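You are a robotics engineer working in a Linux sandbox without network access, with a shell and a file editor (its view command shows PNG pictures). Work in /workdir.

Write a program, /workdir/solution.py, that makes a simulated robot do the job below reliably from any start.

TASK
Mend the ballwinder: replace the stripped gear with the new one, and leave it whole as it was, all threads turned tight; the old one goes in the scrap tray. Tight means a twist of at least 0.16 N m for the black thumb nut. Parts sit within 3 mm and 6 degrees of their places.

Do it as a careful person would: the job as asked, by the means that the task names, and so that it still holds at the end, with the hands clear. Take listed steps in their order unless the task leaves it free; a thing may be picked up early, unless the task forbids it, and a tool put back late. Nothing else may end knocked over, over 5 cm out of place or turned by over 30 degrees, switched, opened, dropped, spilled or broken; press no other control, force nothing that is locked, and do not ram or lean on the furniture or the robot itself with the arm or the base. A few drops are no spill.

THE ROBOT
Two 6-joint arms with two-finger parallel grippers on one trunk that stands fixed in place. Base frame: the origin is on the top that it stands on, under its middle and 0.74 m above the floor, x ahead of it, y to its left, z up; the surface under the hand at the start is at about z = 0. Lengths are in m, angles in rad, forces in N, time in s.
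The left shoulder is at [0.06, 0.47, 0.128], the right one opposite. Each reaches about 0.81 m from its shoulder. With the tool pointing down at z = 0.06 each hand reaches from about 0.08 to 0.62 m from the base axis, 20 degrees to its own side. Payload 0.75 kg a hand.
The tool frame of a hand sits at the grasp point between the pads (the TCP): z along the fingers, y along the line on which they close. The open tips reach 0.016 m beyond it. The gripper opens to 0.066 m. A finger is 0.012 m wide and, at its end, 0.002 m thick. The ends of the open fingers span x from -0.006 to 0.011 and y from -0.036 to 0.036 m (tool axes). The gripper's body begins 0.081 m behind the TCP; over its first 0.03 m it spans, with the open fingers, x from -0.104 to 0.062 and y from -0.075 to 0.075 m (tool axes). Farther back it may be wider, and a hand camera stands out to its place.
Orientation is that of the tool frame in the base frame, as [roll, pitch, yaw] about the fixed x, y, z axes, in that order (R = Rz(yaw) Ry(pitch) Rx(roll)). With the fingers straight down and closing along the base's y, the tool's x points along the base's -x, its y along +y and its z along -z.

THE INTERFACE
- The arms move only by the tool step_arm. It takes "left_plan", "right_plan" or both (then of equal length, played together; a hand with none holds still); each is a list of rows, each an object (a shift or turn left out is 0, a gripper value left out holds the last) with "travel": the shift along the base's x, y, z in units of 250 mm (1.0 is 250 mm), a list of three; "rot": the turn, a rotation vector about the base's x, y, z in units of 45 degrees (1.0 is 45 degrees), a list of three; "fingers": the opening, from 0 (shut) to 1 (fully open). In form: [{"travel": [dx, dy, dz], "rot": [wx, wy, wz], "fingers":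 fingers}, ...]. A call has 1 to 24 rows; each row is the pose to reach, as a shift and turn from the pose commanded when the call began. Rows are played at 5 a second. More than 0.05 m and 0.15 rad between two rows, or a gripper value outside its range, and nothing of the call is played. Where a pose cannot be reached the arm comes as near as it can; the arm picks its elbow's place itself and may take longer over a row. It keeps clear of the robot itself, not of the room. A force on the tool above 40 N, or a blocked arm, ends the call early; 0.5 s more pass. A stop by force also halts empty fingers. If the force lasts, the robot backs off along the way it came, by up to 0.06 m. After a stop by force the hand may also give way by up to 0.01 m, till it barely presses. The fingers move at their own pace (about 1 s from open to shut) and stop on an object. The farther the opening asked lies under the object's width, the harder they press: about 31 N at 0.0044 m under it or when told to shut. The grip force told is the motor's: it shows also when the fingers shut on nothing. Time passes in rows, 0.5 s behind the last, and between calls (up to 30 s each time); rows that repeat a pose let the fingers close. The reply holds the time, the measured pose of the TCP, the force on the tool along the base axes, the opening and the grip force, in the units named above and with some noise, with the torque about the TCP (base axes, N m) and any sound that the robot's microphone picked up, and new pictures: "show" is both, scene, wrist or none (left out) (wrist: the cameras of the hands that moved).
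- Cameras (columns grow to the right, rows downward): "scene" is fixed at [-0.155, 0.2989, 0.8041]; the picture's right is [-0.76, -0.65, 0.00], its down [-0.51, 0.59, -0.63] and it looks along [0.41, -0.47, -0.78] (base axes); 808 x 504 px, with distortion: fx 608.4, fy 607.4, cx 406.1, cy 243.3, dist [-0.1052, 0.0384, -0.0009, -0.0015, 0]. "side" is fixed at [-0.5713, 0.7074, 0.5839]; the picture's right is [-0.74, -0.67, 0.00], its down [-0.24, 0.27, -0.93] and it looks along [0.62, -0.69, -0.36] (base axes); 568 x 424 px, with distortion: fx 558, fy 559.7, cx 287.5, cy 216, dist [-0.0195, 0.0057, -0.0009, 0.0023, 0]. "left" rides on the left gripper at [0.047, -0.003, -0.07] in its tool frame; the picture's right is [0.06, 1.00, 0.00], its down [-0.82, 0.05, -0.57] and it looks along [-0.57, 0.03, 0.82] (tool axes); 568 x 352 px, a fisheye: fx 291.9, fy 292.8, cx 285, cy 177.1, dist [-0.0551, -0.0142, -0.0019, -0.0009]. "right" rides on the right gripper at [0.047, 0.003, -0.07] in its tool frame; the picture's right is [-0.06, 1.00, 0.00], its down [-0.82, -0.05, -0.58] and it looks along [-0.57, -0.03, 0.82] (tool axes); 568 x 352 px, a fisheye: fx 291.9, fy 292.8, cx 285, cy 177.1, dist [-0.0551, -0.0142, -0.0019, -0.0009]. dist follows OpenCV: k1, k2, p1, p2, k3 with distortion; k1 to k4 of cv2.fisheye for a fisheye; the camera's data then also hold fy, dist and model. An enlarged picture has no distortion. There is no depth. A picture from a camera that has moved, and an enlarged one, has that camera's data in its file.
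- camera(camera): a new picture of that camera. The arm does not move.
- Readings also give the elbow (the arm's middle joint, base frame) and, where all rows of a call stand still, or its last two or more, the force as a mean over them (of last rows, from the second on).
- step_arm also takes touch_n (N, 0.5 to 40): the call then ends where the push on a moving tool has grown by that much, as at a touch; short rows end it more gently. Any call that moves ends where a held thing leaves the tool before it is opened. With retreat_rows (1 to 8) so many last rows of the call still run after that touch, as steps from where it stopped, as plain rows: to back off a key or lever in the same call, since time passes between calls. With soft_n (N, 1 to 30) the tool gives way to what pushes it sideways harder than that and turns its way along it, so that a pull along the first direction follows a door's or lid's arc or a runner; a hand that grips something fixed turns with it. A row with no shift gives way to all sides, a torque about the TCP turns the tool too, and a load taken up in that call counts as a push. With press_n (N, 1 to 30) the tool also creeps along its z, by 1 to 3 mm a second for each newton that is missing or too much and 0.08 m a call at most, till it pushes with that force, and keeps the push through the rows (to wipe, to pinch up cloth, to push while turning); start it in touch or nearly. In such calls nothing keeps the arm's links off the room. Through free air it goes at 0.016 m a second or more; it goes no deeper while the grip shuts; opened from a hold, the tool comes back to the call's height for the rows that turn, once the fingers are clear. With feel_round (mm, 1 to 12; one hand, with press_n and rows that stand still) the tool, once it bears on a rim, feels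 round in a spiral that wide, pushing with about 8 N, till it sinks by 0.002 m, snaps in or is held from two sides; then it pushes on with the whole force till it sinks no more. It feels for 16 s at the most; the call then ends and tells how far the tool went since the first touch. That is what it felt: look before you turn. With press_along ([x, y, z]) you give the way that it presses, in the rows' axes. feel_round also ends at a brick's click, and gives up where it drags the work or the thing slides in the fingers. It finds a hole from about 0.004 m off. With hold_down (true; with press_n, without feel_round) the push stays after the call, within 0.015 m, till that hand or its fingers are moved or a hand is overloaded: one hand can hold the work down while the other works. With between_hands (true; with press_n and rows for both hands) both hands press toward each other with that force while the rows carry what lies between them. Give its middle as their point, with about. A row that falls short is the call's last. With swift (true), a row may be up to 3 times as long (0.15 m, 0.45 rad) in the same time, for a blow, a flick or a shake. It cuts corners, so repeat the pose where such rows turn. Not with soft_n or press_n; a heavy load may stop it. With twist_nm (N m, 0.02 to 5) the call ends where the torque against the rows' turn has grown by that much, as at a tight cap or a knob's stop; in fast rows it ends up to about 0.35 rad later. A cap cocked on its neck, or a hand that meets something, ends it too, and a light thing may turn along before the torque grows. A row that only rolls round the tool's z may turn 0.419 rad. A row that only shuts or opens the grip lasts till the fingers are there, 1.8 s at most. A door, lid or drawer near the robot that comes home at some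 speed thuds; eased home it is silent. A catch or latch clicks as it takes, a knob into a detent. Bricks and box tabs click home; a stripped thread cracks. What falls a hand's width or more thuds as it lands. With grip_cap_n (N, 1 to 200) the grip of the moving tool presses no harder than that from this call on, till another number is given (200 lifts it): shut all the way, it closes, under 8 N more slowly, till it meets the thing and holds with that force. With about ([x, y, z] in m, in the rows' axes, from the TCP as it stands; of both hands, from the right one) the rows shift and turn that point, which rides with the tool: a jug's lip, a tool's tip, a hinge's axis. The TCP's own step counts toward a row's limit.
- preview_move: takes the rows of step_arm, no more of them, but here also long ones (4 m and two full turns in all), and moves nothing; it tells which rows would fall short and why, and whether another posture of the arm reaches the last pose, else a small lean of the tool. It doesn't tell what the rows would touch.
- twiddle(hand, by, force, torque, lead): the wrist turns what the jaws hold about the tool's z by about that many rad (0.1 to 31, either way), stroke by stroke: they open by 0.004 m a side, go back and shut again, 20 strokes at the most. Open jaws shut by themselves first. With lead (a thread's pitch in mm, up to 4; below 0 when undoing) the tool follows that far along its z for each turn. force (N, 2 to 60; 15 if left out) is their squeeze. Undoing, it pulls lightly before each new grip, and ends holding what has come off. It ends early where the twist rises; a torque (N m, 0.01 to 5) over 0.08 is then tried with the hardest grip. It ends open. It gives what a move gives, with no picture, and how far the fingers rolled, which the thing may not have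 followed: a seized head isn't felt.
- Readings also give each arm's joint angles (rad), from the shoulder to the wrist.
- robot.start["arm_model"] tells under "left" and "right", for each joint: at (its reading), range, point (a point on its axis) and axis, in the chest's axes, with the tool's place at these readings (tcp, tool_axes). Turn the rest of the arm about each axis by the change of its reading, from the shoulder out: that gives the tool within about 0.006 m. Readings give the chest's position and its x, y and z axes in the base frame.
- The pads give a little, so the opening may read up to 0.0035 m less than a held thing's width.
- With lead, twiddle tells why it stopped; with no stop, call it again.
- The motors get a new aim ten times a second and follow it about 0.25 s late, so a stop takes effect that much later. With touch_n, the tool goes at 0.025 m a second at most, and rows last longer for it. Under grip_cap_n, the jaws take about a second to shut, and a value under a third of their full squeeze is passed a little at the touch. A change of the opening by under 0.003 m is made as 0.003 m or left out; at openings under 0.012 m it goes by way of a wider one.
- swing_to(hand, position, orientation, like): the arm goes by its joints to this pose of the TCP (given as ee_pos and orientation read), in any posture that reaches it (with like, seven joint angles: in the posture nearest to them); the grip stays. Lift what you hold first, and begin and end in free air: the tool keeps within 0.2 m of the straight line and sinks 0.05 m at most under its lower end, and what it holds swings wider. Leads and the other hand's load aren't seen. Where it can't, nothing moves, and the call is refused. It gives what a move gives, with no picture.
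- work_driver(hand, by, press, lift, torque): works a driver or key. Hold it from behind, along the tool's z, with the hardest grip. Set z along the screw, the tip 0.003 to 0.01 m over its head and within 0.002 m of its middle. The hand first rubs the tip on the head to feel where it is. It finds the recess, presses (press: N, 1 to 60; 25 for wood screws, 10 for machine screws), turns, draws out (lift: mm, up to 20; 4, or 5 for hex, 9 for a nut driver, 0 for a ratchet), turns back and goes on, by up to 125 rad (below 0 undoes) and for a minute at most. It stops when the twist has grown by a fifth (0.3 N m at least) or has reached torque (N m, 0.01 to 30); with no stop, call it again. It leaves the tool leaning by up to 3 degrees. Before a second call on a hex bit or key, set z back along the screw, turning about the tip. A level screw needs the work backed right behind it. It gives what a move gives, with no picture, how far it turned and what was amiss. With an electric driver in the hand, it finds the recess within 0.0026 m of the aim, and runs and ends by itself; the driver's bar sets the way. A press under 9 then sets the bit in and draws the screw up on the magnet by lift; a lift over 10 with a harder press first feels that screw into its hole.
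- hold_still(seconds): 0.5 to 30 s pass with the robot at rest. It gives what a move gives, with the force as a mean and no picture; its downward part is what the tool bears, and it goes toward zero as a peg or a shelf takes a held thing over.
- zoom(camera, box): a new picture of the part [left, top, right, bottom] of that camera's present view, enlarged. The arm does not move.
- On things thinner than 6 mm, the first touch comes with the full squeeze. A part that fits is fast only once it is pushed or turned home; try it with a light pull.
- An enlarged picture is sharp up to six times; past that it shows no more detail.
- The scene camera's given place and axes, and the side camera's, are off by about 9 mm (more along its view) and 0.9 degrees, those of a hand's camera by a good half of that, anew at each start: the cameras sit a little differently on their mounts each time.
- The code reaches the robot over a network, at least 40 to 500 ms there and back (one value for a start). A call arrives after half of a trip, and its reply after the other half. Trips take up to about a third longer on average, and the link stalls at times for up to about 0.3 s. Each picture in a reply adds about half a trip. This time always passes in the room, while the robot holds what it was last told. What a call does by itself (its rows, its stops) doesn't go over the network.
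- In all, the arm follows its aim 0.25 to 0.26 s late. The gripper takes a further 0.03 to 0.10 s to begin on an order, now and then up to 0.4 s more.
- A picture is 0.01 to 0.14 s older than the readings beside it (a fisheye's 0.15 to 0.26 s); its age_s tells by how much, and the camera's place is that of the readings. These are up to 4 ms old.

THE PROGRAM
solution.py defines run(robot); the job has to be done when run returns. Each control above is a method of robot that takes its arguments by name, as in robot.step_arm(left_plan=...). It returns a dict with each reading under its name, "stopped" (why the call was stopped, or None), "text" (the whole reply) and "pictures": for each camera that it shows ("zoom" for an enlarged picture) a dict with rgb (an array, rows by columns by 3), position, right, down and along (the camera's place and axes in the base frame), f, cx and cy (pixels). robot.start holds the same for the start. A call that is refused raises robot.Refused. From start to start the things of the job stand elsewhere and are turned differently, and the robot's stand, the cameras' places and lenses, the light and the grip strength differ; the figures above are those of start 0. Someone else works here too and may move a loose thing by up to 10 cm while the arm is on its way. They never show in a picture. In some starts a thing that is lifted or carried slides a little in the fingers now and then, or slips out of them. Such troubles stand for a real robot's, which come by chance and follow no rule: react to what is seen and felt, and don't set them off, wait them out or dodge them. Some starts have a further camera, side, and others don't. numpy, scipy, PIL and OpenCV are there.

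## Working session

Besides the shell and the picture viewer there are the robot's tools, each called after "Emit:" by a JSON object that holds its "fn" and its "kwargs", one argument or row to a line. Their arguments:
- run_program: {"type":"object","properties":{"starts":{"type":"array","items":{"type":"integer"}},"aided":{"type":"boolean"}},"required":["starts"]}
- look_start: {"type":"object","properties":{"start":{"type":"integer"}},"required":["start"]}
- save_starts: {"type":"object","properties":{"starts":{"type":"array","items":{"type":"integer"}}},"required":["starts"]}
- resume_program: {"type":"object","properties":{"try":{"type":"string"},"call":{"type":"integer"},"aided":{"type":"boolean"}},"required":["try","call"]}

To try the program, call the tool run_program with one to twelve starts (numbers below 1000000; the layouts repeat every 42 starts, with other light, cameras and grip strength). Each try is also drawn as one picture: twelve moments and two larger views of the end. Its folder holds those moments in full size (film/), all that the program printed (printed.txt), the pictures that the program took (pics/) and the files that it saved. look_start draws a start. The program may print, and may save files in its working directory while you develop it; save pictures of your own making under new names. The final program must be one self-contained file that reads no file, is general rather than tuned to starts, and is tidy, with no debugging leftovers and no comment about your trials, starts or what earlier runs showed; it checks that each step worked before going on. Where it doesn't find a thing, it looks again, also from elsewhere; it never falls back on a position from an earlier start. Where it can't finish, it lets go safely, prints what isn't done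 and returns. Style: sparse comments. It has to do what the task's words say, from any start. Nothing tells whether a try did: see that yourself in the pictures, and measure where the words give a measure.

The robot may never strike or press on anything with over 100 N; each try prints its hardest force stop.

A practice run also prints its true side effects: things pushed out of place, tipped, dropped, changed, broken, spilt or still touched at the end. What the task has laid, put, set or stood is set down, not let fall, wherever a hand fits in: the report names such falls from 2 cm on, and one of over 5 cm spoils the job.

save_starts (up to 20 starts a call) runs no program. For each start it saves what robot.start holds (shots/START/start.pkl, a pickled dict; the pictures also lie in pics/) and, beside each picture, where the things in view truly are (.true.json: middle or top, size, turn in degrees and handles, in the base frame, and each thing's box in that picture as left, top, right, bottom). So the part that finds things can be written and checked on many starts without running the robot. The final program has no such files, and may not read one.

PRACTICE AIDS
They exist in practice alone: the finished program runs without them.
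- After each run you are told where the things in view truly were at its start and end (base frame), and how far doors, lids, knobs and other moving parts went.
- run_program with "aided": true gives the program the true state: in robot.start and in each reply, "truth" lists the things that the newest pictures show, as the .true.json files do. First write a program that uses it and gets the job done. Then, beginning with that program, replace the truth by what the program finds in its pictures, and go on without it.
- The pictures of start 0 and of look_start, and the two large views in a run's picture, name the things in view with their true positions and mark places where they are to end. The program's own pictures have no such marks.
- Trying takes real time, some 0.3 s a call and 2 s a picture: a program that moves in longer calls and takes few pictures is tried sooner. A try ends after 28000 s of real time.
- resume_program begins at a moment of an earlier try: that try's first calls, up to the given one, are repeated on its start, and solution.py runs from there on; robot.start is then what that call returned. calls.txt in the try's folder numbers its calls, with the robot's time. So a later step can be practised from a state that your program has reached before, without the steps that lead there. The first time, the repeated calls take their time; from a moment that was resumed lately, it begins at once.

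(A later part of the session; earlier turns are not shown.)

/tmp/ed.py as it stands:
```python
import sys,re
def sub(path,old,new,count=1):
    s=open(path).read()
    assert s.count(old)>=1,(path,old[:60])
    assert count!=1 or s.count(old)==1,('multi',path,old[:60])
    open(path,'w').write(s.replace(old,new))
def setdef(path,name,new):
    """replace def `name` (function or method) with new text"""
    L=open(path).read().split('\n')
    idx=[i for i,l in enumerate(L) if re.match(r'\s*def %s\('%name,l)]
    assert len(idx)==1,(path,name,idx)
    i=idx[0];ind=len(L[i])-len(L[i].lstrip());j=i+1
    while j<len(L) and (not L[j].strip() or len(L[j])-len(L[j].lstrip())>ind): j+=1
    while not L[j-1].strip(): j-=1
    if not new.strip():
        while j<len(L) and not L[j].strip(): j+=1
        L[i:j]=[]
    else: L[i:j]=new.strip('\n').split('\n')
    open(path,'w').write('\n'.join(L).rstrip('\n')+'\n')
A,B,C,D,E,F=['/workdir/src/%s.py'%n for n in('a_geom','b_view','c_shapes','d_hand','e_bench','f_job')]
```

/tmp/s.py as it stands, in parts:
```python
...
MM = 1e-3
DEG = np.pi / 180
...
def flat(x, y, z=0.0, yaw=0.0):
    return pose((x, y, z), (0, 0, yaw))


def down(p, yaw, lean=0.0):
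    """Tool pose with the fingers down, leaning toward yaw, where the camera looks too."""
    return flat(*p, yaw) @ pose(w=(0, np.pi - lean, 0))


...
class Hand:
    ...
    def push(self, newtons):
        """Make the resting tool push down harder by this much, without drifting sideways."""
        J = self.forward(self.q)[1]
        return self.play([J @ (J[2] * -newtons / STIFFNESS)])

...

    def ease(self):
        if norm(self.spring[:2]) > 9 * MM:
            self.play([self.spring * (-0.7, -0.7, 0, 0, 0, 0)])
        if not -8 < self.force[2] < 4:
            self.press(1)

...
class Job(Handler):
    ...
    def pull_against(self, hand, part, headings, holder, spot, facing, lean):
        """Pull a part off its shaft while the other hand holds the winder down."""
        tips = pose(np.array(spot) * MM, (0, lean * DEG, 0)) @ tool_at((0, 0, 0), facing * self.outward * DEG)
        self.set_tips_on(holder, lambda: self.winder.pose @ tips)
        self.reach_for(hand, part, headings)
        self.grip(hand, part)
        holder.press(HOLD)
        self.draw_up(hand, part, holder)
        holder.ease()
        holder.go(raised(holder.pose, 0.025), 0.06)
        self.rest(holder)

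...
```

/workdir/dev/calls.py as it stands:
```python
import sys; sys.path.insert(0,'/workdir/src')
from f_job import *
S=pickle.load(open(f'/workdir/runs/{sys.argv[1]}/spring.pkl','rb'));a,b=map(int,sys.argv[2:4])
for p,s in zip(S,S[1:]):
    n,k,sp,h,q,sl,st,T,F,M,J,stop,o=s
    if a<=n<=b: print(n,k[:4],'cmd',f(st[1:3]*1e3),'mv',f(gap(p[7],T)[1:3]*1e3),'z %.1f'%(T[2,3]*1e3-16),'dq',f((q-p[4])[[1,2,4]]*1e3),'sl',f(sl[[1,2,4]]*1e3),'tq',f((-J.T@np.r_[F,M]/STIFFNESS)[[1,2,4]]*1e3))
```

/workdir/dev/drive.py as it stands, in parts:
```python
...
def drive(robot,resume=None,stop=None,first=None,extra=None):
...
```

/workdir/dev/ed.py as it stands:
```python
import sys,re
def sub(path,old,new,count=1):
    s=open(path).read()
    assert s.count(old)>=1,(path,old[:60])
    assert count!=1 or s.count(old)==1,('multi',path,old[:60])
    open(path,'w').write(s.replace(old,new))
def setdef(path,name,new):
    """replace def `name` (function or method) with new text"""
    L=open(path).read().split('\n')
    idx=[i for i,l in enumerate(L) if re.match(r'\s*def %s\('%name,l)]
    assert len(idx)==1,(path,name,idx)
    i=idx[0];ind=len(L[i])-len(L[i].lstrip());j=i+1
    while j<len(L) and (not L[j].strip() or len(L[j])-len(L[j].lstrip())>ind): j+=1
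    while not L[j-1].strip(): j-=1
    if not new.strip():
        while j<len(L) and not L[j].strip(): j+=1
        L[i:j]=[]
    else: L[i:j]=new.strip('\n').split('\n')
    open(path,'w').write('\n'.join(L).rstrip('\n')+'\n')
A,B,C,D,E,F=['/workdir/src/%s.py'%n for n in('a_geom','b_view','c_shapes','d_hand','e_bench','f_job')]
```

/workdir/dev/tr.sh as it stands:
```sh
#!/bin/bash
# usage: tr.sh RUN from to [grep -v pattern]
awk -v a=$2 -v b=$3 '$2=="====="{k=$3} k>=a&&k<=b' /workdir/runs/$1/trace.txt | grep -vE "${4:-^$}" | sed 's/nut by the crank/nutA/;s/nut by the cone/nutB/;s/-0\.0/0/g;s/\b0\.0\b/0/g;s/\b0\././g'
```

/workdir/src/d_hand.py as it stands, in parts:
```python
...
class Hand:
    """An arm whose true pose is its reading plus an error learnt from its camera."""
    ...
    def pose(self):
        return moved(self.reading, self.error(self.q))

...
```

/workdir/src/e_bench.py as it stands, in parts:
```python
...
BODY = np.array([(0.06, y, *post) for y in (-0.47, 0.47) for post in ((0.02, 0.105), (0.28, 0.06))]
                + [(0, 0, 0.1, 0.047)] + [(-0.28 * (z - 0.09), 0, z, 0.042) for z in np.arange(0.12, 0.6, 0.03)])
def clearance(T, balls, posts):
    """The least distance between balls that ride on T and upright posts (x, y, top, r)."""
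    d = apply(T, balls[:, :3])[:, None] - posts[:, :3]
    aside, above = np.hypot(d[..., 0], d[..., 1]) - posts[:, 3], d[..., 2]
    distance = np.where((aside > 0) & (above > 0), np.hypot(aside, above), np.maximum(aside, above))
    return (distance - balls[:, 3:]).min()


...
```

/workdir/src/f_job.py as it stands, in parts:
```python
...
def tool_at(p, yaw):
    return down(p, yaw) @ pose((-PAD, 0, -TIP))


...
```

```bash
cd /workdir && grep -n -B6 -A4 -E "arm was stopped|passed its limit" runs/062_start315/trace.txt | cut -c1-240; grep -n "=====" runs/062_start329/trace.txt | cut -c1-160
```

```text
33-70 hand up l tip [39.2 -1.4 115.6] ax [-0.0 -0.2] roll 2.2 F [0.1 -1.8 -4.5] Tz 0.00 op 25.7
34-71 !! step_arm heard: pop
35-71 hand up l tip [35.4 -0.9 125.1] ax [-0.2 -1.2] roll 2.2 F [-0.5 -1.7 1.2] Tz 0.03 op 25.7
36-72 hand up l tip [36.0 -0.5 128.5] ax [-0.2 -1.2] roll 2.2 F [-0.3 0.9 -2.2] Tz -0.03 op 25.7
37-73 hand up l tip [37.2 -3.3 132.0] ax [-0.2 -1.0] roll 2.2 F [0.8 -0.1 -3.9] Tz -0.03 op 25.7
38-74 hand up l tip [37.1 -3.5 137.3] ax [-0.1 -1.1] roll 2.2 F [-1.4 -1.1 -2.9] Tz 0.00 op 25.7
39:76 !! step_arm stopped in row 1 (right hand): the force on the tool passed its limit at 40 N (the readings are from after the stop)=
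40-77 route right [210.0 -380.0 260.0] roll 0.2 lack 0 z [110.1 260.0]
41-82 look l [0.1 0.3 0.2 -0.1 0.0 -0.0] [-0.0 -0.4 0.0] 0.80
42-82 locate cone [2.5 6.4 -0.3 5.2 -2.1 6.2] 0.79 0.98 True true-est [-0.5 0.1 -0.6] tilt 5
43-82 place cone [120.0 96.0] -30 44
--
421-715 hand up l tip [5.9 -0.0 53.7] ax [-0.0 -0.1] roll 0.2 F [0.7 3.5 -1.8] Tz -0.02 op 37.0
422-716 hand up l tip [6.4 -0.1 55.4] ax [0.0 -0.2] roll 0.2 F [1.0 -17.2 0.0] Tz 0.06 op 37.0
423-720 look l [-0.2 0.1 0.3 -0.0 -0.0 0.0] [0.1 -0.0 -0.0] 0.87
424-720 locate stripped gear [0.1 -0.3 0.1 0.1 -0.1 -0.7] 0.73 0.73 True true-est [0.5 -0.2 -0.5] tilt 0
425-720 route left [68.3 247.7 63.4] roll 0.5 lack 0 z [123.4 123.4]
426-721 !! step_arm left hand out of reach, approached as far as the arm can: row 2 (row 2: the arm is stretched; short by 0.009 m and 0.0 rad)
427:721 SETBACK the left arm was stopped on its way
428-724 look l [0.0 -0.4 0.6 -0.1 0.0 0.1] [0.1 0.3 -0.1] 0.89
429-724 locate stripped gear [-0.0 -0.0 -0.1 0.1 0.0 -0.1] 0.69 0.74 True true-est [0.4 -0.7 -0.3] tilt 0
430-724 route left [68.2 247.7 63.5] roll 0.5 lack 6 z [112.8 103.5]
431-729 look l [-0.2 1.3 -1.0 0.2 -0.0 0.3] [-1.1 0.1 0.2] 0.75
1:0 ===== 0 survey the table t=0 real=0
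17:34 ===== 1 take off the cone t=31 real=34
52:95 ===== 2 take off the nut by the cone t=92 real=133
178:326 ===== 3 take off the crank t=327 real=464
308:477 ===== 4 take off the nut by the crank t=456 real=740
389:611 ===== 5 take off the bridge t=600 real=923
423:661 ===== 6 scrap the stripped gear t=640 real=973
461:716 ===== 7 fit the new gear t=694 real=1037
505:786 ===== 8 fit the bridge t=752 real=1106
542:840 ===== 9 tighten the nut by the crank t=794 real=1165
629:993 ===== 10 tighten the nut by the cone t=962 real=1409
775:1280 ===== 11 fit the crank t=1248 real=1803
815:1340 ===== 12 fit the cone t=1297 real=1877
879:1436 ===== 13 move the hands clear t=1372 real=1985
```

```bash
cd /workdir && dev/tr.sh 062_start315 2 2 "sink|look|locate" | cut -c1-150 | head -64; echo; dev/tr.sh 062_start315 3 3 "sink|look|locate|robot's body" | cut -c1-150 | tail -22
```

```text
105 ===== 2 take off the nutB t=122 real=174
106 route left [210.0 380.0 260.0] roll -.2 lack 0 z [118.7 260.0]
108 route right [110.9 1.6 120.0] roll 0 lack 0 z [261.5 120.0]
113 route right [111.4 .5 109.2] roll 0 lack 1 z [117.2 109.2]
131 hand round r tip [100.5 -.2 51.7] ax [0 .5] roll 0 F [.6 5.0 0] Tz .00 op 43.3
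139 hand wound h=1.2 r tip [100.8 -.6 51.8] ax [.1 .1] roll -2.8 F [.5 2.5 .1] Tz .01 op 34.3
140 hand shut r tip [100.3 .2 52.1] ax [.1 0] roll -2.8 F [0 -4.8 -.5] Tz .03 op 23.1
141 drift [1.7 1.6 .1] nut [.1 .4 .2] spring [3.3 .4 2.6] W [110.4 -101.9]
149 hand wound h=.4 r tip [100.4 0 49.1] ax [0 .1] roll -2.8 F [.4 5.2 -.1] Tz .01 op 34.3
150 hand shut r tip [98.9 -.6 48.9] ax [-.1 -.2] roll -2.8 F [-.2 .1 1.3] Tz .03 op 23.8
151 drift [-6.6 6.9 .8] nut [-2.2 1.5 .8] spring [.8 -1.4 -2.0] W [110.3 -101.9]
161 hand wound h=.8 r tip [100.0 -.1 49.7] ax [0 .1] roll -2.8 F [.4 5.3 -.5] Tz .01 op 33.4
162 hand shut r tip [100.4 .3 49.7] ax [-.1 .3] roll -2.8 F [-.3 1.5 .1] Tz 01 op 22.9
163 drift [-4.1 3.2 .7] nut [-2.2 -.1 .7] spring [8.5 -3.3 -2.1] W [110.1 -102.1]
172 hand wound h=1.5 r tip [99.9 1.4 49.9] ax [-.1 0] roll -2.8 F [-.6 -1.7 -2.0] Tz 02 op 33.7
173 hand shut r tip [100.2 .2 50.1] ax [-.2 .2] roll -2.8 F [.5 .3 .6] Tz 05 op 22.9
174 drift [-4.6 3.5 .8] nut [-2.4 -.1 .7] spring [-.2 -3.0 -4.1] W [109.8 -102.4]
183 hand wound h=2.2 r tip [101.2 .7 52.2] ax [.1 .2] roll -2.8 F [1.2 3.2 -1.9] Tz .01 op 33.7
184 hand shut r tip [101.3 .1 52.4] ax [.2 .3] roll -2.8 F [-.2 1.9 -.3] Tz 03 op 23.1
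185 drift [-1.0 2.9 1.3] nut [-.7 .3 1.3] spring [-.5 2.8 3.7] W [109.1 -102.6]
193 hand wound h=2.6 r tip [100.3 .7 50.4] ax [.1 -.1] roll -2.8 F [1.2 5.6 .2] Tz 03 op 33.4
194 hand shut r tip [100.3 .1 50.3] ax [0 -.1] roll -2.8 F [1.7 4.0 .5] Tz .00 op 24.2
195 drift [-5.7 5.5 1.6] nut [-6.0 1.4 1.6] spring [6.0 -2.6 -.3] W [109.0 -102.8]
205 hand wound h=2.6 r tip [101.4 .6 51.8] ax [0 -.3] roll -2.8 F [0 -1.2 -.2] Tz 05 op 34.5
206 hand shut r tip [101.5 1.8 51.7] ax [0 -.3] roll -2.8 F [.1 -2.0 -.3] Tz .00 op 23.8
207 drift [.2 1.3 .6] nut [-2.7 .3 .7] spring [-2.2 1.4 .2] W [107.2 -103.5]
215 hand wound h=3.3 r tip [98.9 0 51.1] ax [.1 .1] roll -2.7 F [.5 6.9 .3] Tz 03 op 33.9
216 hand shut r tip [98.5 -.6 50.7] ax [.3 0] roll -2.7 F [.9 7.0 -.3] Tz .01 op 24.2
217 drift [-1.3 7.5 1.0] nut [-1.9 0 1.1] spring [8.2 .6 3.1] W [106.9 -104.0]
225 hand wound h=3.6 r tip [98.6 0 50.8] ax [-.1 0] roll -2.7 F [.7 3.9 -.7] Tz 02 op 34.1
226 hand shut r tip [98.2 -.6 50.8] ax [.2 -.1] roll -2.7 F [1.0 -.9 .4] Tz .06 op 24.2
227 drift [-.3 8.2 1.0] nut [-1.0 .2 1.1] spring [3.3 1.9 2.6] W [106.2 -104.2]
239 hand wound h=4.0 r tip [100.7 0 55.1] ax [0 .1] roll -2.6 F [0 -3.0 -2.3] Tz .04 op 34.1
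240 hand shut r tip [101.1 .5 55.7] ax [-.1 .1] roll -2.6 F [-.6 -.1 -.4] Tz 01 op 23.1
241 drift [-.3 2.6 .3] nut [-.6 .2 .3] spring [.7 -.4 .3] W [105.8 -104.4]
248 hand wound h=4.3 r tip [99.6 -.9 50.5] ax [0 -.1] roll -2.6 F [.4 1.5 -.6] Tz .00 op 33.4
249 hand shut r tip [99.5 -.3 50.4] ax [-.1 -.2] roll -2.6 F [-.4 4.3 3.1] Tz .01 op 23.5
250 drift [-2.8 4.7 1.0] nut [-2.7 -.7 1.0] spring [3.1 .2 -.2] W [105.7 -104.6]
258 hand wound h=4.8 r tip [99.9 -.8 53.9] ax [-.1 0] roll -2.6 F [-.3 2.2 -1.3] Tz .03 op 33.7
259 hand shut r tip [100.0 .1 53.8] ax [.2 -.1] roll -2.6 F [.8 -2.3 .4] Tz 02 op 23.8
260 drift [-.3 4.6 .9] nut [-.8 .4 .9] spring [2.0 1.3 1.9] W [105.0 -104.9]
268 hand wound h=5.1 r tip [99.8 0 53.1] ax [0 -.1] roll -2.6 F [-1.3 .5 -.5] Tz .05 op 33.7
269 hand shut r tip [99.6 -.1 53.1] ax [0 -.1] roll -2.6 F [1.1 2.6 .9] Tz 02 op 24.2
270 drift [-.1 5.3 .4] nut [-.6 .4 .4] spring [0 -3.3 -3.1] W [104.7 -105.1]
278 hand wound h=5.6 r tip [99.3 .1 54.5] ax [0 -.1] roll -2.6 F [.6 5.1 -1.4] Tz .00 op 34.1
279 hand shut r tip [99.2 -.5 54.4] ax [-.1 -.1] roll -2.6 F [.4 5.6 -.4] Tz .00 op 22.7
280 drift [.2 5.8 1.0] nut [0 -.1 1.0] spring [2.4 -2.4 -.7] W [104.6 -105.2]
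291 hand wound h=5.8 r tip [100.5 .7 54.8] ax [0 -.1] roll -2.6 F [-.4 -.8 -.1] Tz .02 op 33.7
292 hand shut r tip [100.6 -.1 55.0] ax [-.1 0] roll -2.6 F [.5 .5 .4] Tz .02 op 24.0
293 drift [-.1 3.8 .6] nut [.2 .4 .6] spring [4.4 1.1 1.0] W [104.5 -105.5]
301 hand wound h=6.2 r tip [99.6 .8 55.3] ax [-.2 -.4] roll -2.6 F [.6 0 -1.2] Tz 01 op 34.1
302 hand shut r tip [99.5 -.4 54.9] ax [.1 -.4] roll -2.6 F [.3 .3 1.3] Tz .05 op 24.0
303 drift [1.4 5.6 4.2] nut [1.3 .4 4.2] spring [3.2 -2.0 -1.5] W [104.4 -105.6]
316 hand wound h=6.7 r tip [101.4 -.3 57.0] ax [.1 .3] roll -2.6 F [.1 3.5 -1.0] Tz 06 op 34.5
317 hand shut r tip [102.0 .5 57.1] ax [.3 .5] roll -2.6 F [-1.0 -.3 .5] Tz 01 op 24.2
318 drift [1.0 .8 5.9] nut [1.1 -.2 5.9] spring [0 2.0 2.1] W [104.4 -106.1]
319 hand shut r tip [98.6 .8 63.0] ax [-.8 .1] roll -.6 F [.1 .8 .3] Tz .01 op 23.8
319 hand up r tip [98.6 .8 63.0] ax [-.8 .1] roll -.6 F [.1 .8 .3] Tz .01 op 23.8
320 hand up r tip [99.3 1.1 64.6] ax [-1.0 .1] roll -.6 F [-1.3 .7 -3.3] Tz .01 op 23.8
321 hand up r tip [99.4 1.2 68.5] ax [-1.0 .1] roll -.6 F [-.3 2.2 -4.0] Tz .02 op 23.8
322 SETBACK the nutB came off its stud
325 place nutB [208.0 -8.0] 120 30
325 route right [208.4 -6.6 60.8] roll .1 lack 0 z [98.8 80.8]
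342 route right [210.0 -380.0 260.0] roll .2 lack 0 z [135.7 260.0]

345 ===== 3 take off the crank t=412 real=556
346 route left [98.7 -30.1 88.1] roll 2.7 lack 0 z [262.8 128.1]
356 route right [108.9 -151.8 126.0] roll -1.3 lack 0 z [259.9 126.0]
366 wood cone .12 
370 hand round r tip [-46.8 .1 53.7] ax [-.1 0] roll -1.3 F [0 .3 3.0] Tz 03 op 38.7
371 hand shut r tip [-46.8 .4 52.5] ax [-.1 .1] roll -1.3 F [.3 1.8 2.1] Tz .06 op 18.7
379 hand push l tip [64.8 .5 47.6] ax [2.5 -27.5] roll 2.7 F [0 3.5 11.4] Tz .02 op 0
379 hand up r tip [-46.8 .4 52.5] ax [-.1 .1] roll -1.3 F [.3 1.8 2.1] Tz .06 op 18.7
388 hand up r tip [-46.9 .5 52.5] ax [-.2 -.1] roll -1.3 F [-1.5 -1.6 -3.1] Tz .04 op 18.7
397 hand up r tip [-46.9 .5 53.4] ax [-.2 -.1] roll -1.3 F [-.5 -1.3 -3.0] Tz 04 op 18.7
406 hand up r tip [-46.9 .5 53.4] ax [-.2 -.2] roll -1.3 F [-1.5 .1 -3.6] Tz .01 op 18.7
415 hand up r tip [-46.5 .4 53.6] ax [-.3 -.1] roll -1.3 F [-1.0 2.1 -6.8] Tz .02 op 18.7
424 hand up r tip [-46.5 .4 53.6] ax [-.3 -.1] roll -1.3 F [-.4 .5 -8.4] Tz .02 op 18.7
433 hand up r tip [-46.5 .4 53.6] ax [-.2 -.1] roll -1.3 F [-.6 1.6 -9.9] Tz 04 op 18.7
442 hand up r tip [-46.4 .4 53.6] ax [-.2 -.1] roll -1.3 F [-1.0 -1.3 -16.4] Tz 03 op 18.7
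451 !! step_arm heard: pop
451 hand up r tip [-45.4 .1 57.6] ax [-.1 .2] roll -1.3 F [-2.3 -8.7 -7.1] Tz .04 op 18.7
452 hand up r tip [-45.3 -.3 62.9] ax [0 .3] roll -1.3 F [-1.1 -8.2 -6.2] Tz .08 op 18.9
453 hand up r tip [-38.9 -1.8 74.1] ax [.2 1.9] roll -1.3 F [-.4 1.7 -2.6] Tz .01 op 18.9
457 route left [210.0 380.0 260.0] roll -.2 lack 0 z [117.8 260.0]
462 route right [83.1 -256.8 60.3] roll .2 lack 0 z [106.6 100.3]
```

```bash
cd /workdir && dev/tr.sh 062_start329 2 2 "sink|look|locate|hand shut" | cut -c1-150 | head -44; echo; dev/tr.sh 062_start329 3 3 "sink|look|locate|robot's body" | cut -c1-150 | head -26
```

```text
95 ===== 2 take off the nutB t=92 real=133
96 route left [210.0 380.0 260.0] roll -.2 lack 0 z [119.9 260.0]
98 route right [106.8 1.4 120.0] roll -.2 lack 0 z [263.2 120.0]
103 route right [107.2 .8 109.1] roll -.2 lack 1 z [120.0 109.1]
119 hand round r tip [99.8 -.2 52.0] ax [-.2 -.1] roll -.2 F [.6 1.0 -3.2] Tz .02 op 43.4
128 hand wound h=0 r tip [100.0 -.8 47.7] ax [.1 .1] roll -2.8 F [.5 4.0 .4] Tz 01 op 34.4
130 !! step_arm stopped in row 6 (right hand): the held thing left the tool=
130 drift [1.4 .7 .3] nut [0 -.1 .4] spring [-1.3 1.0 1.5] W [105.3 -101.7]
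137 hand wound h=.5 r tip [98.0 .3 47.7] ax [-.1 -.5] roll -2.8 F [.2 -2.1 .4] Tz 02 op 34.1
139 drift [.5 6.3 .7] nut [.7 .1 .7] spring [.7 -.5 -.1] W [105.3 -101.7]
148 hand wound h=.9 r tip [101.4 .1 51.5] ax [.1 .5] roll -2.8 F [.1 3.1 .5] Tz .02 op 34.1
150 drift [-1.0 2.2 .5] nut [-.3 -.3 .5] spring [-1.2 .9 .9] W [105.2 -101.8]
157 hand wound h=1.1 r tip [100.8 -.4 48.1] ax [-.1 -.2] roll -2.8 F [.4 5.6 -.1] Tz .00 op 33.8
159 drift [-2.6 3.9 .9] nut [-1.7 -.3 .9] spring [6.5 0 1.9] W [105.1 -102.1]
167 hand wound h=1.6 r tip [99.7 1.1 51.4] ax [-.1 .2] roll -2.7 F [.8 1.7 -1.7] Tz 01 op 33.5
169 drift [-3.2 5.6 1.1] nut [-3.4 .3 1.0] spring [4.1 -1.2 1.5] W [104.5 -102.3]
177 hand wound h=2.0 r tip [100.0 .3 52.8] ax [0 .1] roll -2.7 F [.3 3.3 -.9] Tz 01 op 33.5
179 drift [-3.6 4.4 .6] nut [-3.9 -.5 .6] spring [5.3 .5 2.0] W [103.3 -103.0]
187 hand wound h=2.2 r tip [100.2 .3 51.8] ax [-.2 .2] roll -2.6 F [-1.1 4.1 -.2] Tz .03 op 33.5
189 drift [-1.1 3.4 .4] nut [-1.8 -.2 .4] spring [6.7 -.3 .1] W [102.4 -103.7]
197 hand wound h=2.9 r tip [100.0 -.3 52.7] ax [0 .1] roll -2.6 F [1.0 5.4 -.3] Tz 03 op 34.1
199 drift [0 7.2 .5] nut [-.2 0 .5] spring [1.7 1.5 3.1] W [101.8 -103.9]
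207 hand wound h=3.3 r tip [100.5 -.5 52.5] ax [0 .3] roll -2.6 F [.5 5.3 .2] Tz 03 op 33.8
209 drift [-1.8 3.5 .4] nut [-1.9 -.4 .4] spring [2.7 1.0 2.0] W [101.6 -103.9]
217 hand wound h=3.6 r tip [99.4 .8 51.6] ax [0 .1] roll -2.5 F [.6 6.4 -1.2] Tz 02 op 34.1
219 drift [-1.3 5.0 1.7] nut [-1.5 .2 1.7] spring [-1.0 1.4 3.0] W [101.1 -104.3]
226 hand wound h=3.9 r tip [100.4 -.6 53.9] ax [.1 .2] roll -2.5 F [.2 3.7 -.6] Tz 05 op 33.8
228 drift [-.2 3.2 .3] nut [-.4 .1 .3] spring [2.3 -.8 .9] W [100.4 -104.8]
237 hand wound h=4.3 r tip [100.4 -.3 53.4] ax [0 .3] roll -2.5 F [.8 3.7 .3] Tz 03 op 34.1
239 drift [-.1 3.3 .4] nut [-.2 .2 .3] spring [.3 .7 2.1] W [100.2 -104.9]
246 hand wound h=4.6 r tip [100.2 -.1 54.9] ax [-.2 0] roll -2.5 F [.8 6.0 .8] Tz 04 op 33.8
248 drift [1.0 5.3 1.1] nut [.9 .8 1.1] spring [-.5 .4 2.3] W [100.1 -105.0]
255 hand wound h=5.0 r tip [100.8 -.8 56.4] ax [.1 .1] roll -2.5 F [1.1 5.9 1.1] Tz 02 op 33.5
257 drift [0 2.7 .8] nut [.6 .1 .8] spring [1.0 1.5 2.9] W [100.1 -105.1]
264 hand wound h=5.4 r tip [100.0 -1.0 54.8] ax [-.1 .1] roll -2.5 F [1.3 3.3 -.2] Tz .01 op 34.1
266 drift [.1 4.1 .9] nut [.5 0 .8] spring [-.5 .7 2.6] W [99.9 -105.4]
274 hand wound h=5.7 r tip [100.3 -.4 56.0] ax [-.1 .1] roll -2.5 F [1.3 3.3 -.7] Tz .02 op 33.8
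276 drift [.8 4.8 1.1] nut [1.7 .8 1.1] spring [-2.7 .7 2.6] W [99.7 -105.5]
283 hand wound h=5.8 r tip [99.0 1.1 55.5] ax [-.1 0] roll -2.5 F [-.5 5.3 .2] Tz .00 op 33.5
285 drift [2.1 8.2 2.1] nut [2.6 1.3 2.1] spring [-4.6 3.0 9.7] W [99.6 -105.6]
294 hand wound h=6.2 r tip [100.3 .2 57.1] ax [0 .2] roll -2.5 F [-.1 2.1 -.1] Tz 01 op 33.5
296 drift [.5 2.3 4.7] nut [.4 -.5 4.7] spring [-1.2 1.6 2.2] W [99.6 -105.9]
297 hand up r tip [98.9 .7 62.7] ax [-.6 -.3] roll -.6 F [1.3 -4.2 -1.2] Tz 06 op 23.6
298 hand up r tip [99.4 .3 65.4] ax [-.5 -.4] roll -.6 F [-.1 1.5 -2.4] Tz .00 op 23.6

326 ===== 3 take off the crank t=327 real=464
327 route left [94.7 -30.1 88.1] roll 2.7 lack 0 z [261.5 128.1]
335 route right [103.8 -151.8 126.0] roll -1.4 lack 0 z [263.4 126.0]
348 hand round r tip [-46.4 -.7 52.9] ax [-.4 -.1] roll -1.3 F [-.1 -.4 2.7] Tz 02 op 38.7
349 hand shut r tip [-46.9 -.7 52.1] ax [-.5 -.3] roll -1.3 F [-.5 -.2 1.3] Tz 02 op 18.9
357 hand push l tip [65.3 -.6 47.6] ax [2.1 -27.2] roll 2.7 F [-.8 4.0 14.1] Tz .02 op 0
357 hand up r tip [-46.9 -.7 52.1] ax [-.5 -.3] roll -1.3 F [-.5 -.2 1.3] Tz 02 op 18.9
366 hand up r tip [-46.9 -.7 52.1] ax [-.4 -.4] roll -1.3 F [.4 -.4 5.0] Tz .01 op 18.9
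375 hand up r tip [-46.5 -.8 52.1] ax [-.4 -.3] roll -1.3 F [.5 .4 0] Tz .04 op 18.9
384 hand up r tip [-46.4 -.9 52.1] ax [-.3 -.3] roll -1.3 F [.2 .2 -1.9] Tz .06 op 18.9
393 hand up r tip [-46.4 -.9 52.5] ax [-.4 -.3] roll -1.3 F [.2 -2.5 -4.6] Tz .04 op 18.9
402 hand up r tip [-46.3 -.9 53.0] ax [-.4 -.3] roll -1.3 F [1.3 -.2 -5.4] Tz .00 op 18.9
411 hand up r tip [-46.3 -1.0 53.0] ax [-.3 -.3] roll -1.3 F [.6 -1.9 -9.2] Tz 03 op 18.9
420 hand up r tip [-46.2 -1.2 53.1] ax [-.3 -.3] roll -1.3 F [.1 -3.8 -12.4] Tz .03 op 18.9
429 hand up r tip [-46.2 -1.3 53.1] ax [-.3 -.3] roll -1.3 F [.5 -4.7 -14.6] Tz 05 op 18.9
438 !! step_arm heard: pop
438 hand up r tip [-45.5 -1.8 56.4] ax [-.2 -.1] roll -1.3 F [-.1 -12.3 -7.3] Tz .00 op 18.9
447 hand up r tip [-45.6 -1.8 57.4] ax [-.1 0] roll -1.3 F [.3 -12.4 -8.8] Tz .05 op 18.9
448 hand up r tip [-45.4 -2.1 62.9] ax [-.4 .1] roll -1.3 F [-.7 -10.5 -8.9] Tz .03 op 18.9
449 hand up r tip [-34.1 -2.1 77.4] ax [-.2 2.7] roll -1.3 F [.2 .5 -2.2] Tz .07 op 18.9
453 route left [210.0 380.0 260.0] roll -.2 lack 0 z [118.8 260.0]
458 route right [75.9 -255.3 59.3] roll .1 lack 0 z [111.6 99.3]
```

```bash
cd /workdir && python3 dev/calls.py 062_start315 64 77 | cut -c1-140; ls runs/062_start315/state_* runs/062_start329/state_* | tr '\n' ' '; cat dev/drive.py | head -90; cat > /tmp/c.py <<'EOF'
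import sys; sys.path[:0]=['/workdir/src','/workdir/dev']
from f_job import *
class H: held=None
balls=Hand.balls(H,0)
for W in [(0.14,0.05,-90),(0.11,-0.05,90),(0.16,-0.05,90),(0.11,-0.1,90),(0.106,-0.104,92),(0.101,-0.107,95),(0.095,-0.11,98)]:
    T=flat(W[0],W[1],0,W[2]*DEG);o=np.sign(T[0,1])
    for nm,spot,facing,lean in (('cone',(-47,0,70),150,-28),('crank',(66,0,45),30,28)):
        print(W,nm,o,[round(clearance(T@pose(np.array(spot)*MM,(-c*o*DEG,0,0))@pose(w=(0,lean*DEG,0))@tool_at((0,0,0),facing*o*DEG),balls,BODY)/MM) for c in (-6,0,6,12)])
EOF
python3 /tmp/c.py
```

```text
64 push cmd [-3.0 -4.3] mv [-0.1 -0.2] z 69.5 dq [-0.3 1.5 -2.2] sl [10.9 4.2 2.8] tq [10.2 13.0 5.1]
65 push cmd [-3.0 -4.3] mv [0.0 -0.1] z 69.4 dq [0.5 -0.3 0.3] sl [10.9 4.2 2.8] tq [17.2 19.8 5.6]
66 push cmd [-2.0 -2.9] mv [0.0 0.0] z 69.4 dq [-0.0 0.0 0.0] sl [10.9 4.2 2.8] tq [18.8 25.4 8.6]
67 push cmd [-1.7 -2.4] mv [0.0 -0.2] z 69.2 dq [0.2 1.2 -1.8] sl [10.9 4.2 2.8] tq [24.4 27.1 8.5]
68 push cmd [-1.0 5.6] mv [96.6 45.8] z 115.0 dq [912.9 -1544.1 1082.0] sl [6.1 -4.2 0.4] tq [-0.8 -7.2 -8.0]
69 push cmd [-1.0 5.6] mv [-0.4 0.6] z 115.6 dq [2.1 -5.8 3.6] sl [-3.6 -3.5 -2.8] tq [-14.9 -19.3 -10.9]
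70 push cmd [-1.0 5.6] mv [-0.4 -0.0] z 115.6 dq [0.1 -0.2 -1.6] sl [-11.0 -4.2 -1.1] tq [-10.3 -6.2 -0.7]
71 push cmd [-1.0 5.6] mv [-3.5 9.5] z 125.0 dq [0.7 -32.8 14.1] sl [-15.5 4.2 -2.8] tq [0.7 1.1 -0.4]
72 go cmd [2.6 4.8] mv [0.6 3.4] z 128.4 dq [-2.5 -7.0 9.5] sl [-15.5 4.2 2.8] tq [-3.6 -2.8 -0.2]
73 go cmd [0.5 6.0] mv [1.2 3.5] z 132.0 dq [0.1 -12.0 15.4] sl [-15.5 2.4 1.5] tq [-7.0 -4.2 0.8]
74 go cmd [0.6 5.5] mv [-0.1 5.3] z 137.2 dq [1.3 -19.9 17.1] sl [-15.5 4.2 0.1] tq [-5.1 -2.4 1.6]
75 go cmd [-1.8 -2.1] mv [-0.2 13.5] z 150.8 dq [2.3 -49.2 40.5] sl [15.5 -4.2 2.8] tq [-4.8 -11.5 -11.0]
76 ease cmd [8.2 -0.0] mv [-91.3 -80.7] z 70.1 dq [-909.6 1659.9 -1174.6] sl [0.0 0.0 0.0] tq [1.4 4.6 2.0]
77 go cmd [0.9 29.3] mv [-1.3 24.0] z 94.1 dq [-54.3 -45.6 103.1] sl [-10.0 -4.2 -0.1] tq [-3.7 -3.2 -0.3]
runs/062_start315/state_10_1019.pkl runs/062_start315/state_11_1312.pkl runs/062_start315/state_12_1383.pkl runs/062_start315/state_13_1479.pkl runs/062_start315/state_1_33.pkl runs/062_start315/state_2_105.pkl runs/062_start315/state_3_345.pkl runs/062_start315/state_4_483.pkl runs/062_start315/state_5_631.pkl runs/062_start315/state_6_683.pkl runs/062_start315/state_7_745.pkl runs/062_start315/state_8_806.pkl runs/062_start315/state_9_860.pkl runs/062_start329/state_10_993.pkl runs/062_start329/state_11_1280.pkl runs/062_start329/state_12_1340.pkl runs/062_start329/state_13_1436.pkl runs/062_start329/state_1_34.pkl runs/062_start329/state_2_95.pkl runs/062_start329/state_3_326.pkl runs/062_start329/state_4_477.pkl runs/062_start329/state_5_611.pkl runs/062_start329/state_6_661.pkl runs/062_start329/state_7_716.pkl runs/062_start329/state_8_786.pkl runs/062_start329/state_9_840.pkl import sys; sys.path.insert(0,'/workdir/src')
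import traceback,glob,shutil,os
from f_job import *
CUR=[0]
STATE=('parent','local','lost','fast','parked')
def drive(robot,resume=None,stop=None,first=None,extra=None):
    t0=time.time();name='';i=-1
    if resume:
        path,=glob.glob('/workdir/runs/%s/state_%s_*.pkl'%resume);job=pickle.load(open(path,'rb'));k=resume[1];job.robot.r=robot;job.robot.Refused=robot.Refused;job.robot.start=robot.start;job.work=None
        for p,q in zip(job.parts,make_parts()): p.__dict__.update({a:b for a,b in q.__dict__.items() if a not in STATE})
    else: job=Job(Tap(robot));k=0
    try:
        if first: first(job)
        for i,(name,step) in enumerate(job.steps()):
            if i<k: continue
            job.mishaps=None
            if i>k: pickle.dump(job,open('state_%d_%d.pkl'%(i,job.robot.n),'wb'))
            job.mishaps=Trouble,robot.Refused
            if i==stop: break
            CUR[0]=i
            trace(job,'=====',i,name,'t=%.0f real=%.0f'%(job.robot.t,time.time()-t0));job.attempt(step)
        else: print('ALL DONE')
        if extra: extra(job)
    except Exception as e:
        trace(job,'FAILED',traceback.format_exc()[-900:]);print('FAILED in',i,name,repr(e)[:200])
    pickle.dump(SPRING,open('spring.pkl','wb'))
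    print('real %.0f'%(time.time()-t0))

def dropper(plan):
    """plan: {step index: fraction of the first carry}; the fingers let go there, once"""
    def first(job):
        play=Hand.play;todo=dict(plan)
        def hooked(h,steps,opening=None,**o):
            k=CUR[0]
            if h.held and k in todo and sys._getframe(1).f_code.co_name=='travel':
                n=max(int(todo.pop(k)*len(steps)),1);w=h.opening+.012
                play(h,steps[:n],opening,**o)
                trace(job,'DROP',h.held.name,f(apply(inv(job.winder.pose),h.held.pose[:3,3])/MM))
                return play(h,np.zeros((3,6)),[w,w,0])
            return play(h,steps,opening,**o)
        Hand.play=hooked
    return first
(0.14, 0.05, -90) cone 1.0 [103, 112, 117, 117]
(0.14, 0.05, -90) crank 1.0 [56, 63, 71, 77]
(0.11, -0.05, 90) cone -1.0 [82, 90, 93, 94]
(0.11, -0.05, 90) crank -1.0 [34, 40, 45, 50]
(0.16, -0.05, 90) cone -1.0 [119, 127, 133, 134]
(0.16, -0.05, 90) crank -1.0 [70, 77, 85, 93]
(0.11, -0.1, 90) cone -1.0 [121, 124, 128, 131]
(0.11, -0.1, 90) crank -1.0 [6, 14, 23, 31]
(0.106, -0.104, 92) cone -1.0 [119, 123, 128, 132]
(0.106, -0.104, 92) crank -1.0 [-2, 6, 15, 24]
(0.101, -0.107, 95) cone -1.0 [121, 125, 130, 134]
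(0.101, -0.107, 95) crank -1.0 [-16, -7, 2, 11]
(0.095, -0.11, 98) cone -1.0 [118, 125, 132, 135]
(0.095, -0.11, 98) crank -1.0 [-24, -18, -10, -1]
```

```bash
cd /workdir && cp -r src dev/src_061 && python3 - <<'EOF'
import sys; sys.path.insert(0,'dev')
from ed import *
sub(F,'''        """Pull a part off its shaft while the other hand holds the winder down."""
        tips = pose(np.array(spot) * MM, (0, lean * DEG, 0)) @ tool_at((0, 0, 0), facing * self.outward * DEG)
''','''        """Pull a part off its shaft while the other hand, canted clear of the trunk, holds the winder down."""
        tool = pose(w=(0, lean * DEG, 0)) @ tool_at((0, 0, 0), facing * self.outward * DEG)
        tips = max((pose(np.array(spot) * MM, (-cant * self.outward * DEG, 0, 0)) @ tool for cant in (0, 6, 12)),
                   key=lambda T: min(clearance(self.winder.pose @ T, holder.balls(0), BODY), 5 * MM))
''')
sub(D,'''    def ease(self):
''','''    def ease(self):
        if self.force[2] > 26:
            self.push(-10)
''')
EOF
python3 dev/build.py /tmp/s.py
cat > solution.py <<'EOF'
import sys; sys.path.insert(0,'/workdir/dev')
from drive import *
def run(robot): drive(robot, resume=('062_start315',3), stop=4)
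EOF
```

```text
unused globals set()
1898 lines; longest 120
```

Emit:
{"fn": "resume_program", "kwargs": {
  "try": "062_start315",
  "call": 345,
  "aided": true
}}

```text
start 315: the program ran to its end; ended at 494 s after 70 calls; force stops 1, the hardest at 40 N; side effects: none; picture: runs/063_start315/film.png
truly, at the start (base frame, m): large drive gear middle [0.11, -0.147, 0.035], turned 90.0 degrees; spindle pinion middle [0.11, -0.059, 0.035], turned 90.0 degrees; new gear middle [0.239, 0.097, 0.01], turned -23.0 degrees; bridge plate middle [0.11, -0.1, 0.042], turned 90.0 degrees; black thumb nut middle [0.11, -0.2, 0.052], turned 90.0 degrees; black thumb nut middle [0.11, 0.0, 0.052], turned 90.0 degrees; ballwinder crank middle [0.131, -0.147, 0.073], turned 90.0 degrees; winding cone middle [0.11, -0.059, 0.094], turned 90.0 degrees; stripped gear middle [0.11, -0.091, 0.028], turned 90.0 degrees; scrap tray top [0.06, 0.256, 0.004], turned 53.0 degrees; ballwinder base middle [0.11, -0.1, 0.029], turned 90.0 degrees; scrap tray middle [0.06, 0.256, 0.013], turned 53.0 degrees
truly, at the end (base frame, m): large drive gear middle [0.106, -0.153, 0.035], turned 95.0 degrees; spindle pinion middle [0.098, -0.066, 0.035], turned 80.0 degrees; new gear middle [0.239, 0.097, 0.01], turned -23.0 degrees; bridge plate middle [0.101, -0.106, 0.042], turned 95.0 degrees; black thumb nut middle [0.11, -0.206, 0.052], turned 95.0 degrees; black thumb nut middle [0.203, -0.005, 0.008], turned -96.0 degrees; ballwinder crank middle [0.079, -0.237, 0.026], turned -174.0 degrees; winding cone middle [0.119, 0.093, 0.045], turned -34.0 degrees; stripped gear middle [0.101, -0.097, 0.028], turned 95.0 degrees; scrap tray top [0.06, 0.256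, 0.004], turned 53.0 degrees; ballwinder base middle [0.101, -0.106, 0.029], turned 95.0 degrees; scrap tray middle [0.06, 0.256, 0.013], turned 53.0 degrees; leaflet middle [-0.211, -0.024, 0.133], turned 107.0 degrees
real 133
```

```bash
cd /workdir && cp dev/built_061.py solution.py; r=$(ls runs | tail -1); echo $r; dev/tr.sh $r 3 3 "sink" | cut -c1-170 | head -60
```

```text
063_start315
345 ===== 3 take off the crank t=412 real=0
346 route left [100.1 -30.0 87.9] roll 2.7 lack 0 z [262.8 127.9]
351 look l [.3 1.7 -1.9 .1 -.1 0] [-.8 .2 .1] .86
357 route right [109.0 -151.8 126.0] roll -1.3 lack 0 z [259.9 126.0]
362 look r [0 1.2 .8 0 0 0] [.4 -.4 .1] .68
362 locate crank [-.1 .8 .4 .2 .2 -.1] .62 .52 True true-est [-.7 -.2 -.3] tilt 0
366 wood cone .16 
366 look r [-.1 .1 -.6 0 0 0] [.1 0 0] .70
366 locate crank [0 -.1 -.1 .1 .2 0] .64 .47 True true-est [-.6 -.1 -.2] tilt 0
370 look r [-.1 0 -.3 -.1 0 0] [.1 0 0] .79
370 locate crank [0 -.1 -.3 0 .4 .1] .68 .56 True true-est [-.5 -0 .2] tilt 0
373 hand round r tip [-47.0 -.3 52.7] ax [.1 -.1] roll -1.3 F [.5 0 -3.3] Tz .03 op 38.7
374 hand shut r tip [-46.9 -.2 52.7] ax [.1 -.1] roll -1.3 F [-1.0 1.6 .2] Tz 01 op 18.7
376 hand push l tip [65.1 1.0 47.6] ax [-3.1 -27.8] roll 2.7 F [-.9 3.0 21.9] Tz 01 op 0
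376 hand up r tip [-46.9 -.2 52.7] ax [.1 -.1] roll -1.3 F [-1.0 1.6 .2] Tz 01 op 18.7
377 hand up r tip [-46.4 -.3 53.7] ax [0 .1] roll -1.3 F [-.1 1.2 -1.7] Tz .01 op 18.7
378 hand up r tip [-46.4 -.4 53.7] ax [0 .1] roll -1.3 F [-.5 2.8 -6.2] Tz .02 op 18.7
379 hand up r tip [-46.4 -.4 53.7] ax [0 .1] roll -1.3 F [.4 -1.7 -8.0] Tz 01 op 18.7
380 hand up r tip [-46.4 -.3 53.7] ax [0 .1] roll -1.3 F [-.3 -1.8 -11.5] Tz 01 op 18.7
381 hand up r tip [-46.3 -.3 53.7] ax [0 .1] roll -1.3 F [-.8 -2.1 -12.7] Tz 01 op 18.7
382 hand up r tip [-46.3 -.3 53.7] ax [0 .2] roll -1.3 F [-.8 1.2 -14.7] Tz .07 op 18.7
383 hand up r tip [-46.3 -.3 53.7] ax [0 .2] roll -1.3 F [-1.5 -1.8 -19.0] Tz 04 op 18.7
384 !! step_arm heard: pop
386 hand up r tip [-45.0 -1.5 62.3] ax [.4 1.0] roll -1.3 F [-1.9 -12.7 -8.3] Tz .09 op 18.9
387 hand up r tip [-33.2 -3.8 80.6] ax [.7 4.1] roll -1.3 F [.9 1.1 -3.0] Tz .03 op 18.9
389 !! step_arm left hand out of reach, approached as far as the arm can: row 1 (row 1: the arm would meet the robot's body; short by .006 m and 0 rad)
392 route left [210.0 380.0 260.0] roll -.2 lack 0 z [127.5 260.0]
397 look r [.1 .2 0 -.1 -.1 0] [-.1 -.2 0] .74
397 locate crank [-.8 -.1 -1.2 -1.7 1.5 4.2] .54 .46 True true-est [-.2 -.6 .5] tilt 4
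397 route right [83.4 -256.4 60.9] roll .1 lack 0 z [118.8 100.9]
402 look r [-.5 -1.4 .8 0 .3 .1] [.6 .4 .1] .80
402 locate crank [.1 0 -.3 -.4 -.2 -.3] .62 .56 True true-est [1 -1.2 -.6] tilt 1
414 look r [-.2 -.9 .2 0 0 .1] [.2 0 0] .60 .47
414 locate crank [.1 1.4 1.2 3.5 .3 1.0] .76 .54 True true-est [2.6 -.5 -1.1] tilt 4
```

```bash
cd /workdir && python3 - <<'EOF'
import sys; sys.path.insert(0,'dev')
from ed import *
sub(F,"holder.balls(0), BODY), 5 * MM))","holder.balls(0), BODY), 10 * MM))")
EOF
grep -c "passed its limit" runs/063_start315/trace.txt; python3 dev/build.py && cp solution.py dev/built_064.py && grep -n -E "trace|DEV|BUILD|pickle|open\(['\"]|truth|/workdir" solution.py; head -30 solution.py; grep -n "#" solution.py | cut -c1-150
```

```text
0
unused globals set()
1898 lines; longest 120
344:    spread = np.sqrt(np.trace(np.linalg.solve(prior, motion)))
"""Mends the ballwinder: takes it apart, swaps the stripped gear for the new one and puts it together again.

Things are found by fitting their shapes to the pictures. The winder also serves as the mark by which
each hand learns how far it truly is from where its readings put it.
"""
from itertools import chain

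import cv2
import numpy as np
from scipy.linalg import block_diag
from scipy.spatial import ConvexHull
from scipy.spatial.transform import Rotation

MM = 1e-3
DEG = np.pi / 180


# ---------------------------------------------------------------- poses

def pose(p=(0, 0, 0), w=(0, 0, 0)):
    T = np.eye(4)
    T[:3, :3] = cv2.Rodrigues(np.array(w, float))[0]
    T[:3, 3] = p
    return T


def inv(T):
    U = np.eye(4)
    U[:3, :3] = T[:3, :3].T
    U[:3, 3] = -T[:3, :3].T @ T[:3, 3]
18:# ---------------------------------------------------------------- poses
94:# ---------------------------------------------------------------- pictures
200:    "black": lambda v: np.maximum(v.map("dim"), v.map("plain")),  # it may glare
204:# ---------------------------------------------------------------- shapes
456:        if part.tone in ("red", "yellow"):  # no other part has these colours, so they count on top of others too
544:# ---------------------------------------------------------------- parts
662:# ---------------------------------------------------------------- one arm
757:            bent = q[4] * np.cos(q[3]) > 0.25  # a straight wrist may flip over
922:# ---------------------------------------------------------------- the bench: what lies where, and ways between
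1093:            if part in (self.cone, self.crank):  # they hang askew till they are pressed home
1253:            posts = np.r_[posts, [(*self.cone.centre[:2], 0.09, 0.13)]]  # someone may move it meanwhile
1313:# ---------------------------------------------------------------- taking, carrying and setting down
1524:        if part is self.crank and up[2] < -0.45 and self.setbacks < 3:  # its arm rests on an end of the base
1626:# ---------------------------------------------------------------- the job
```

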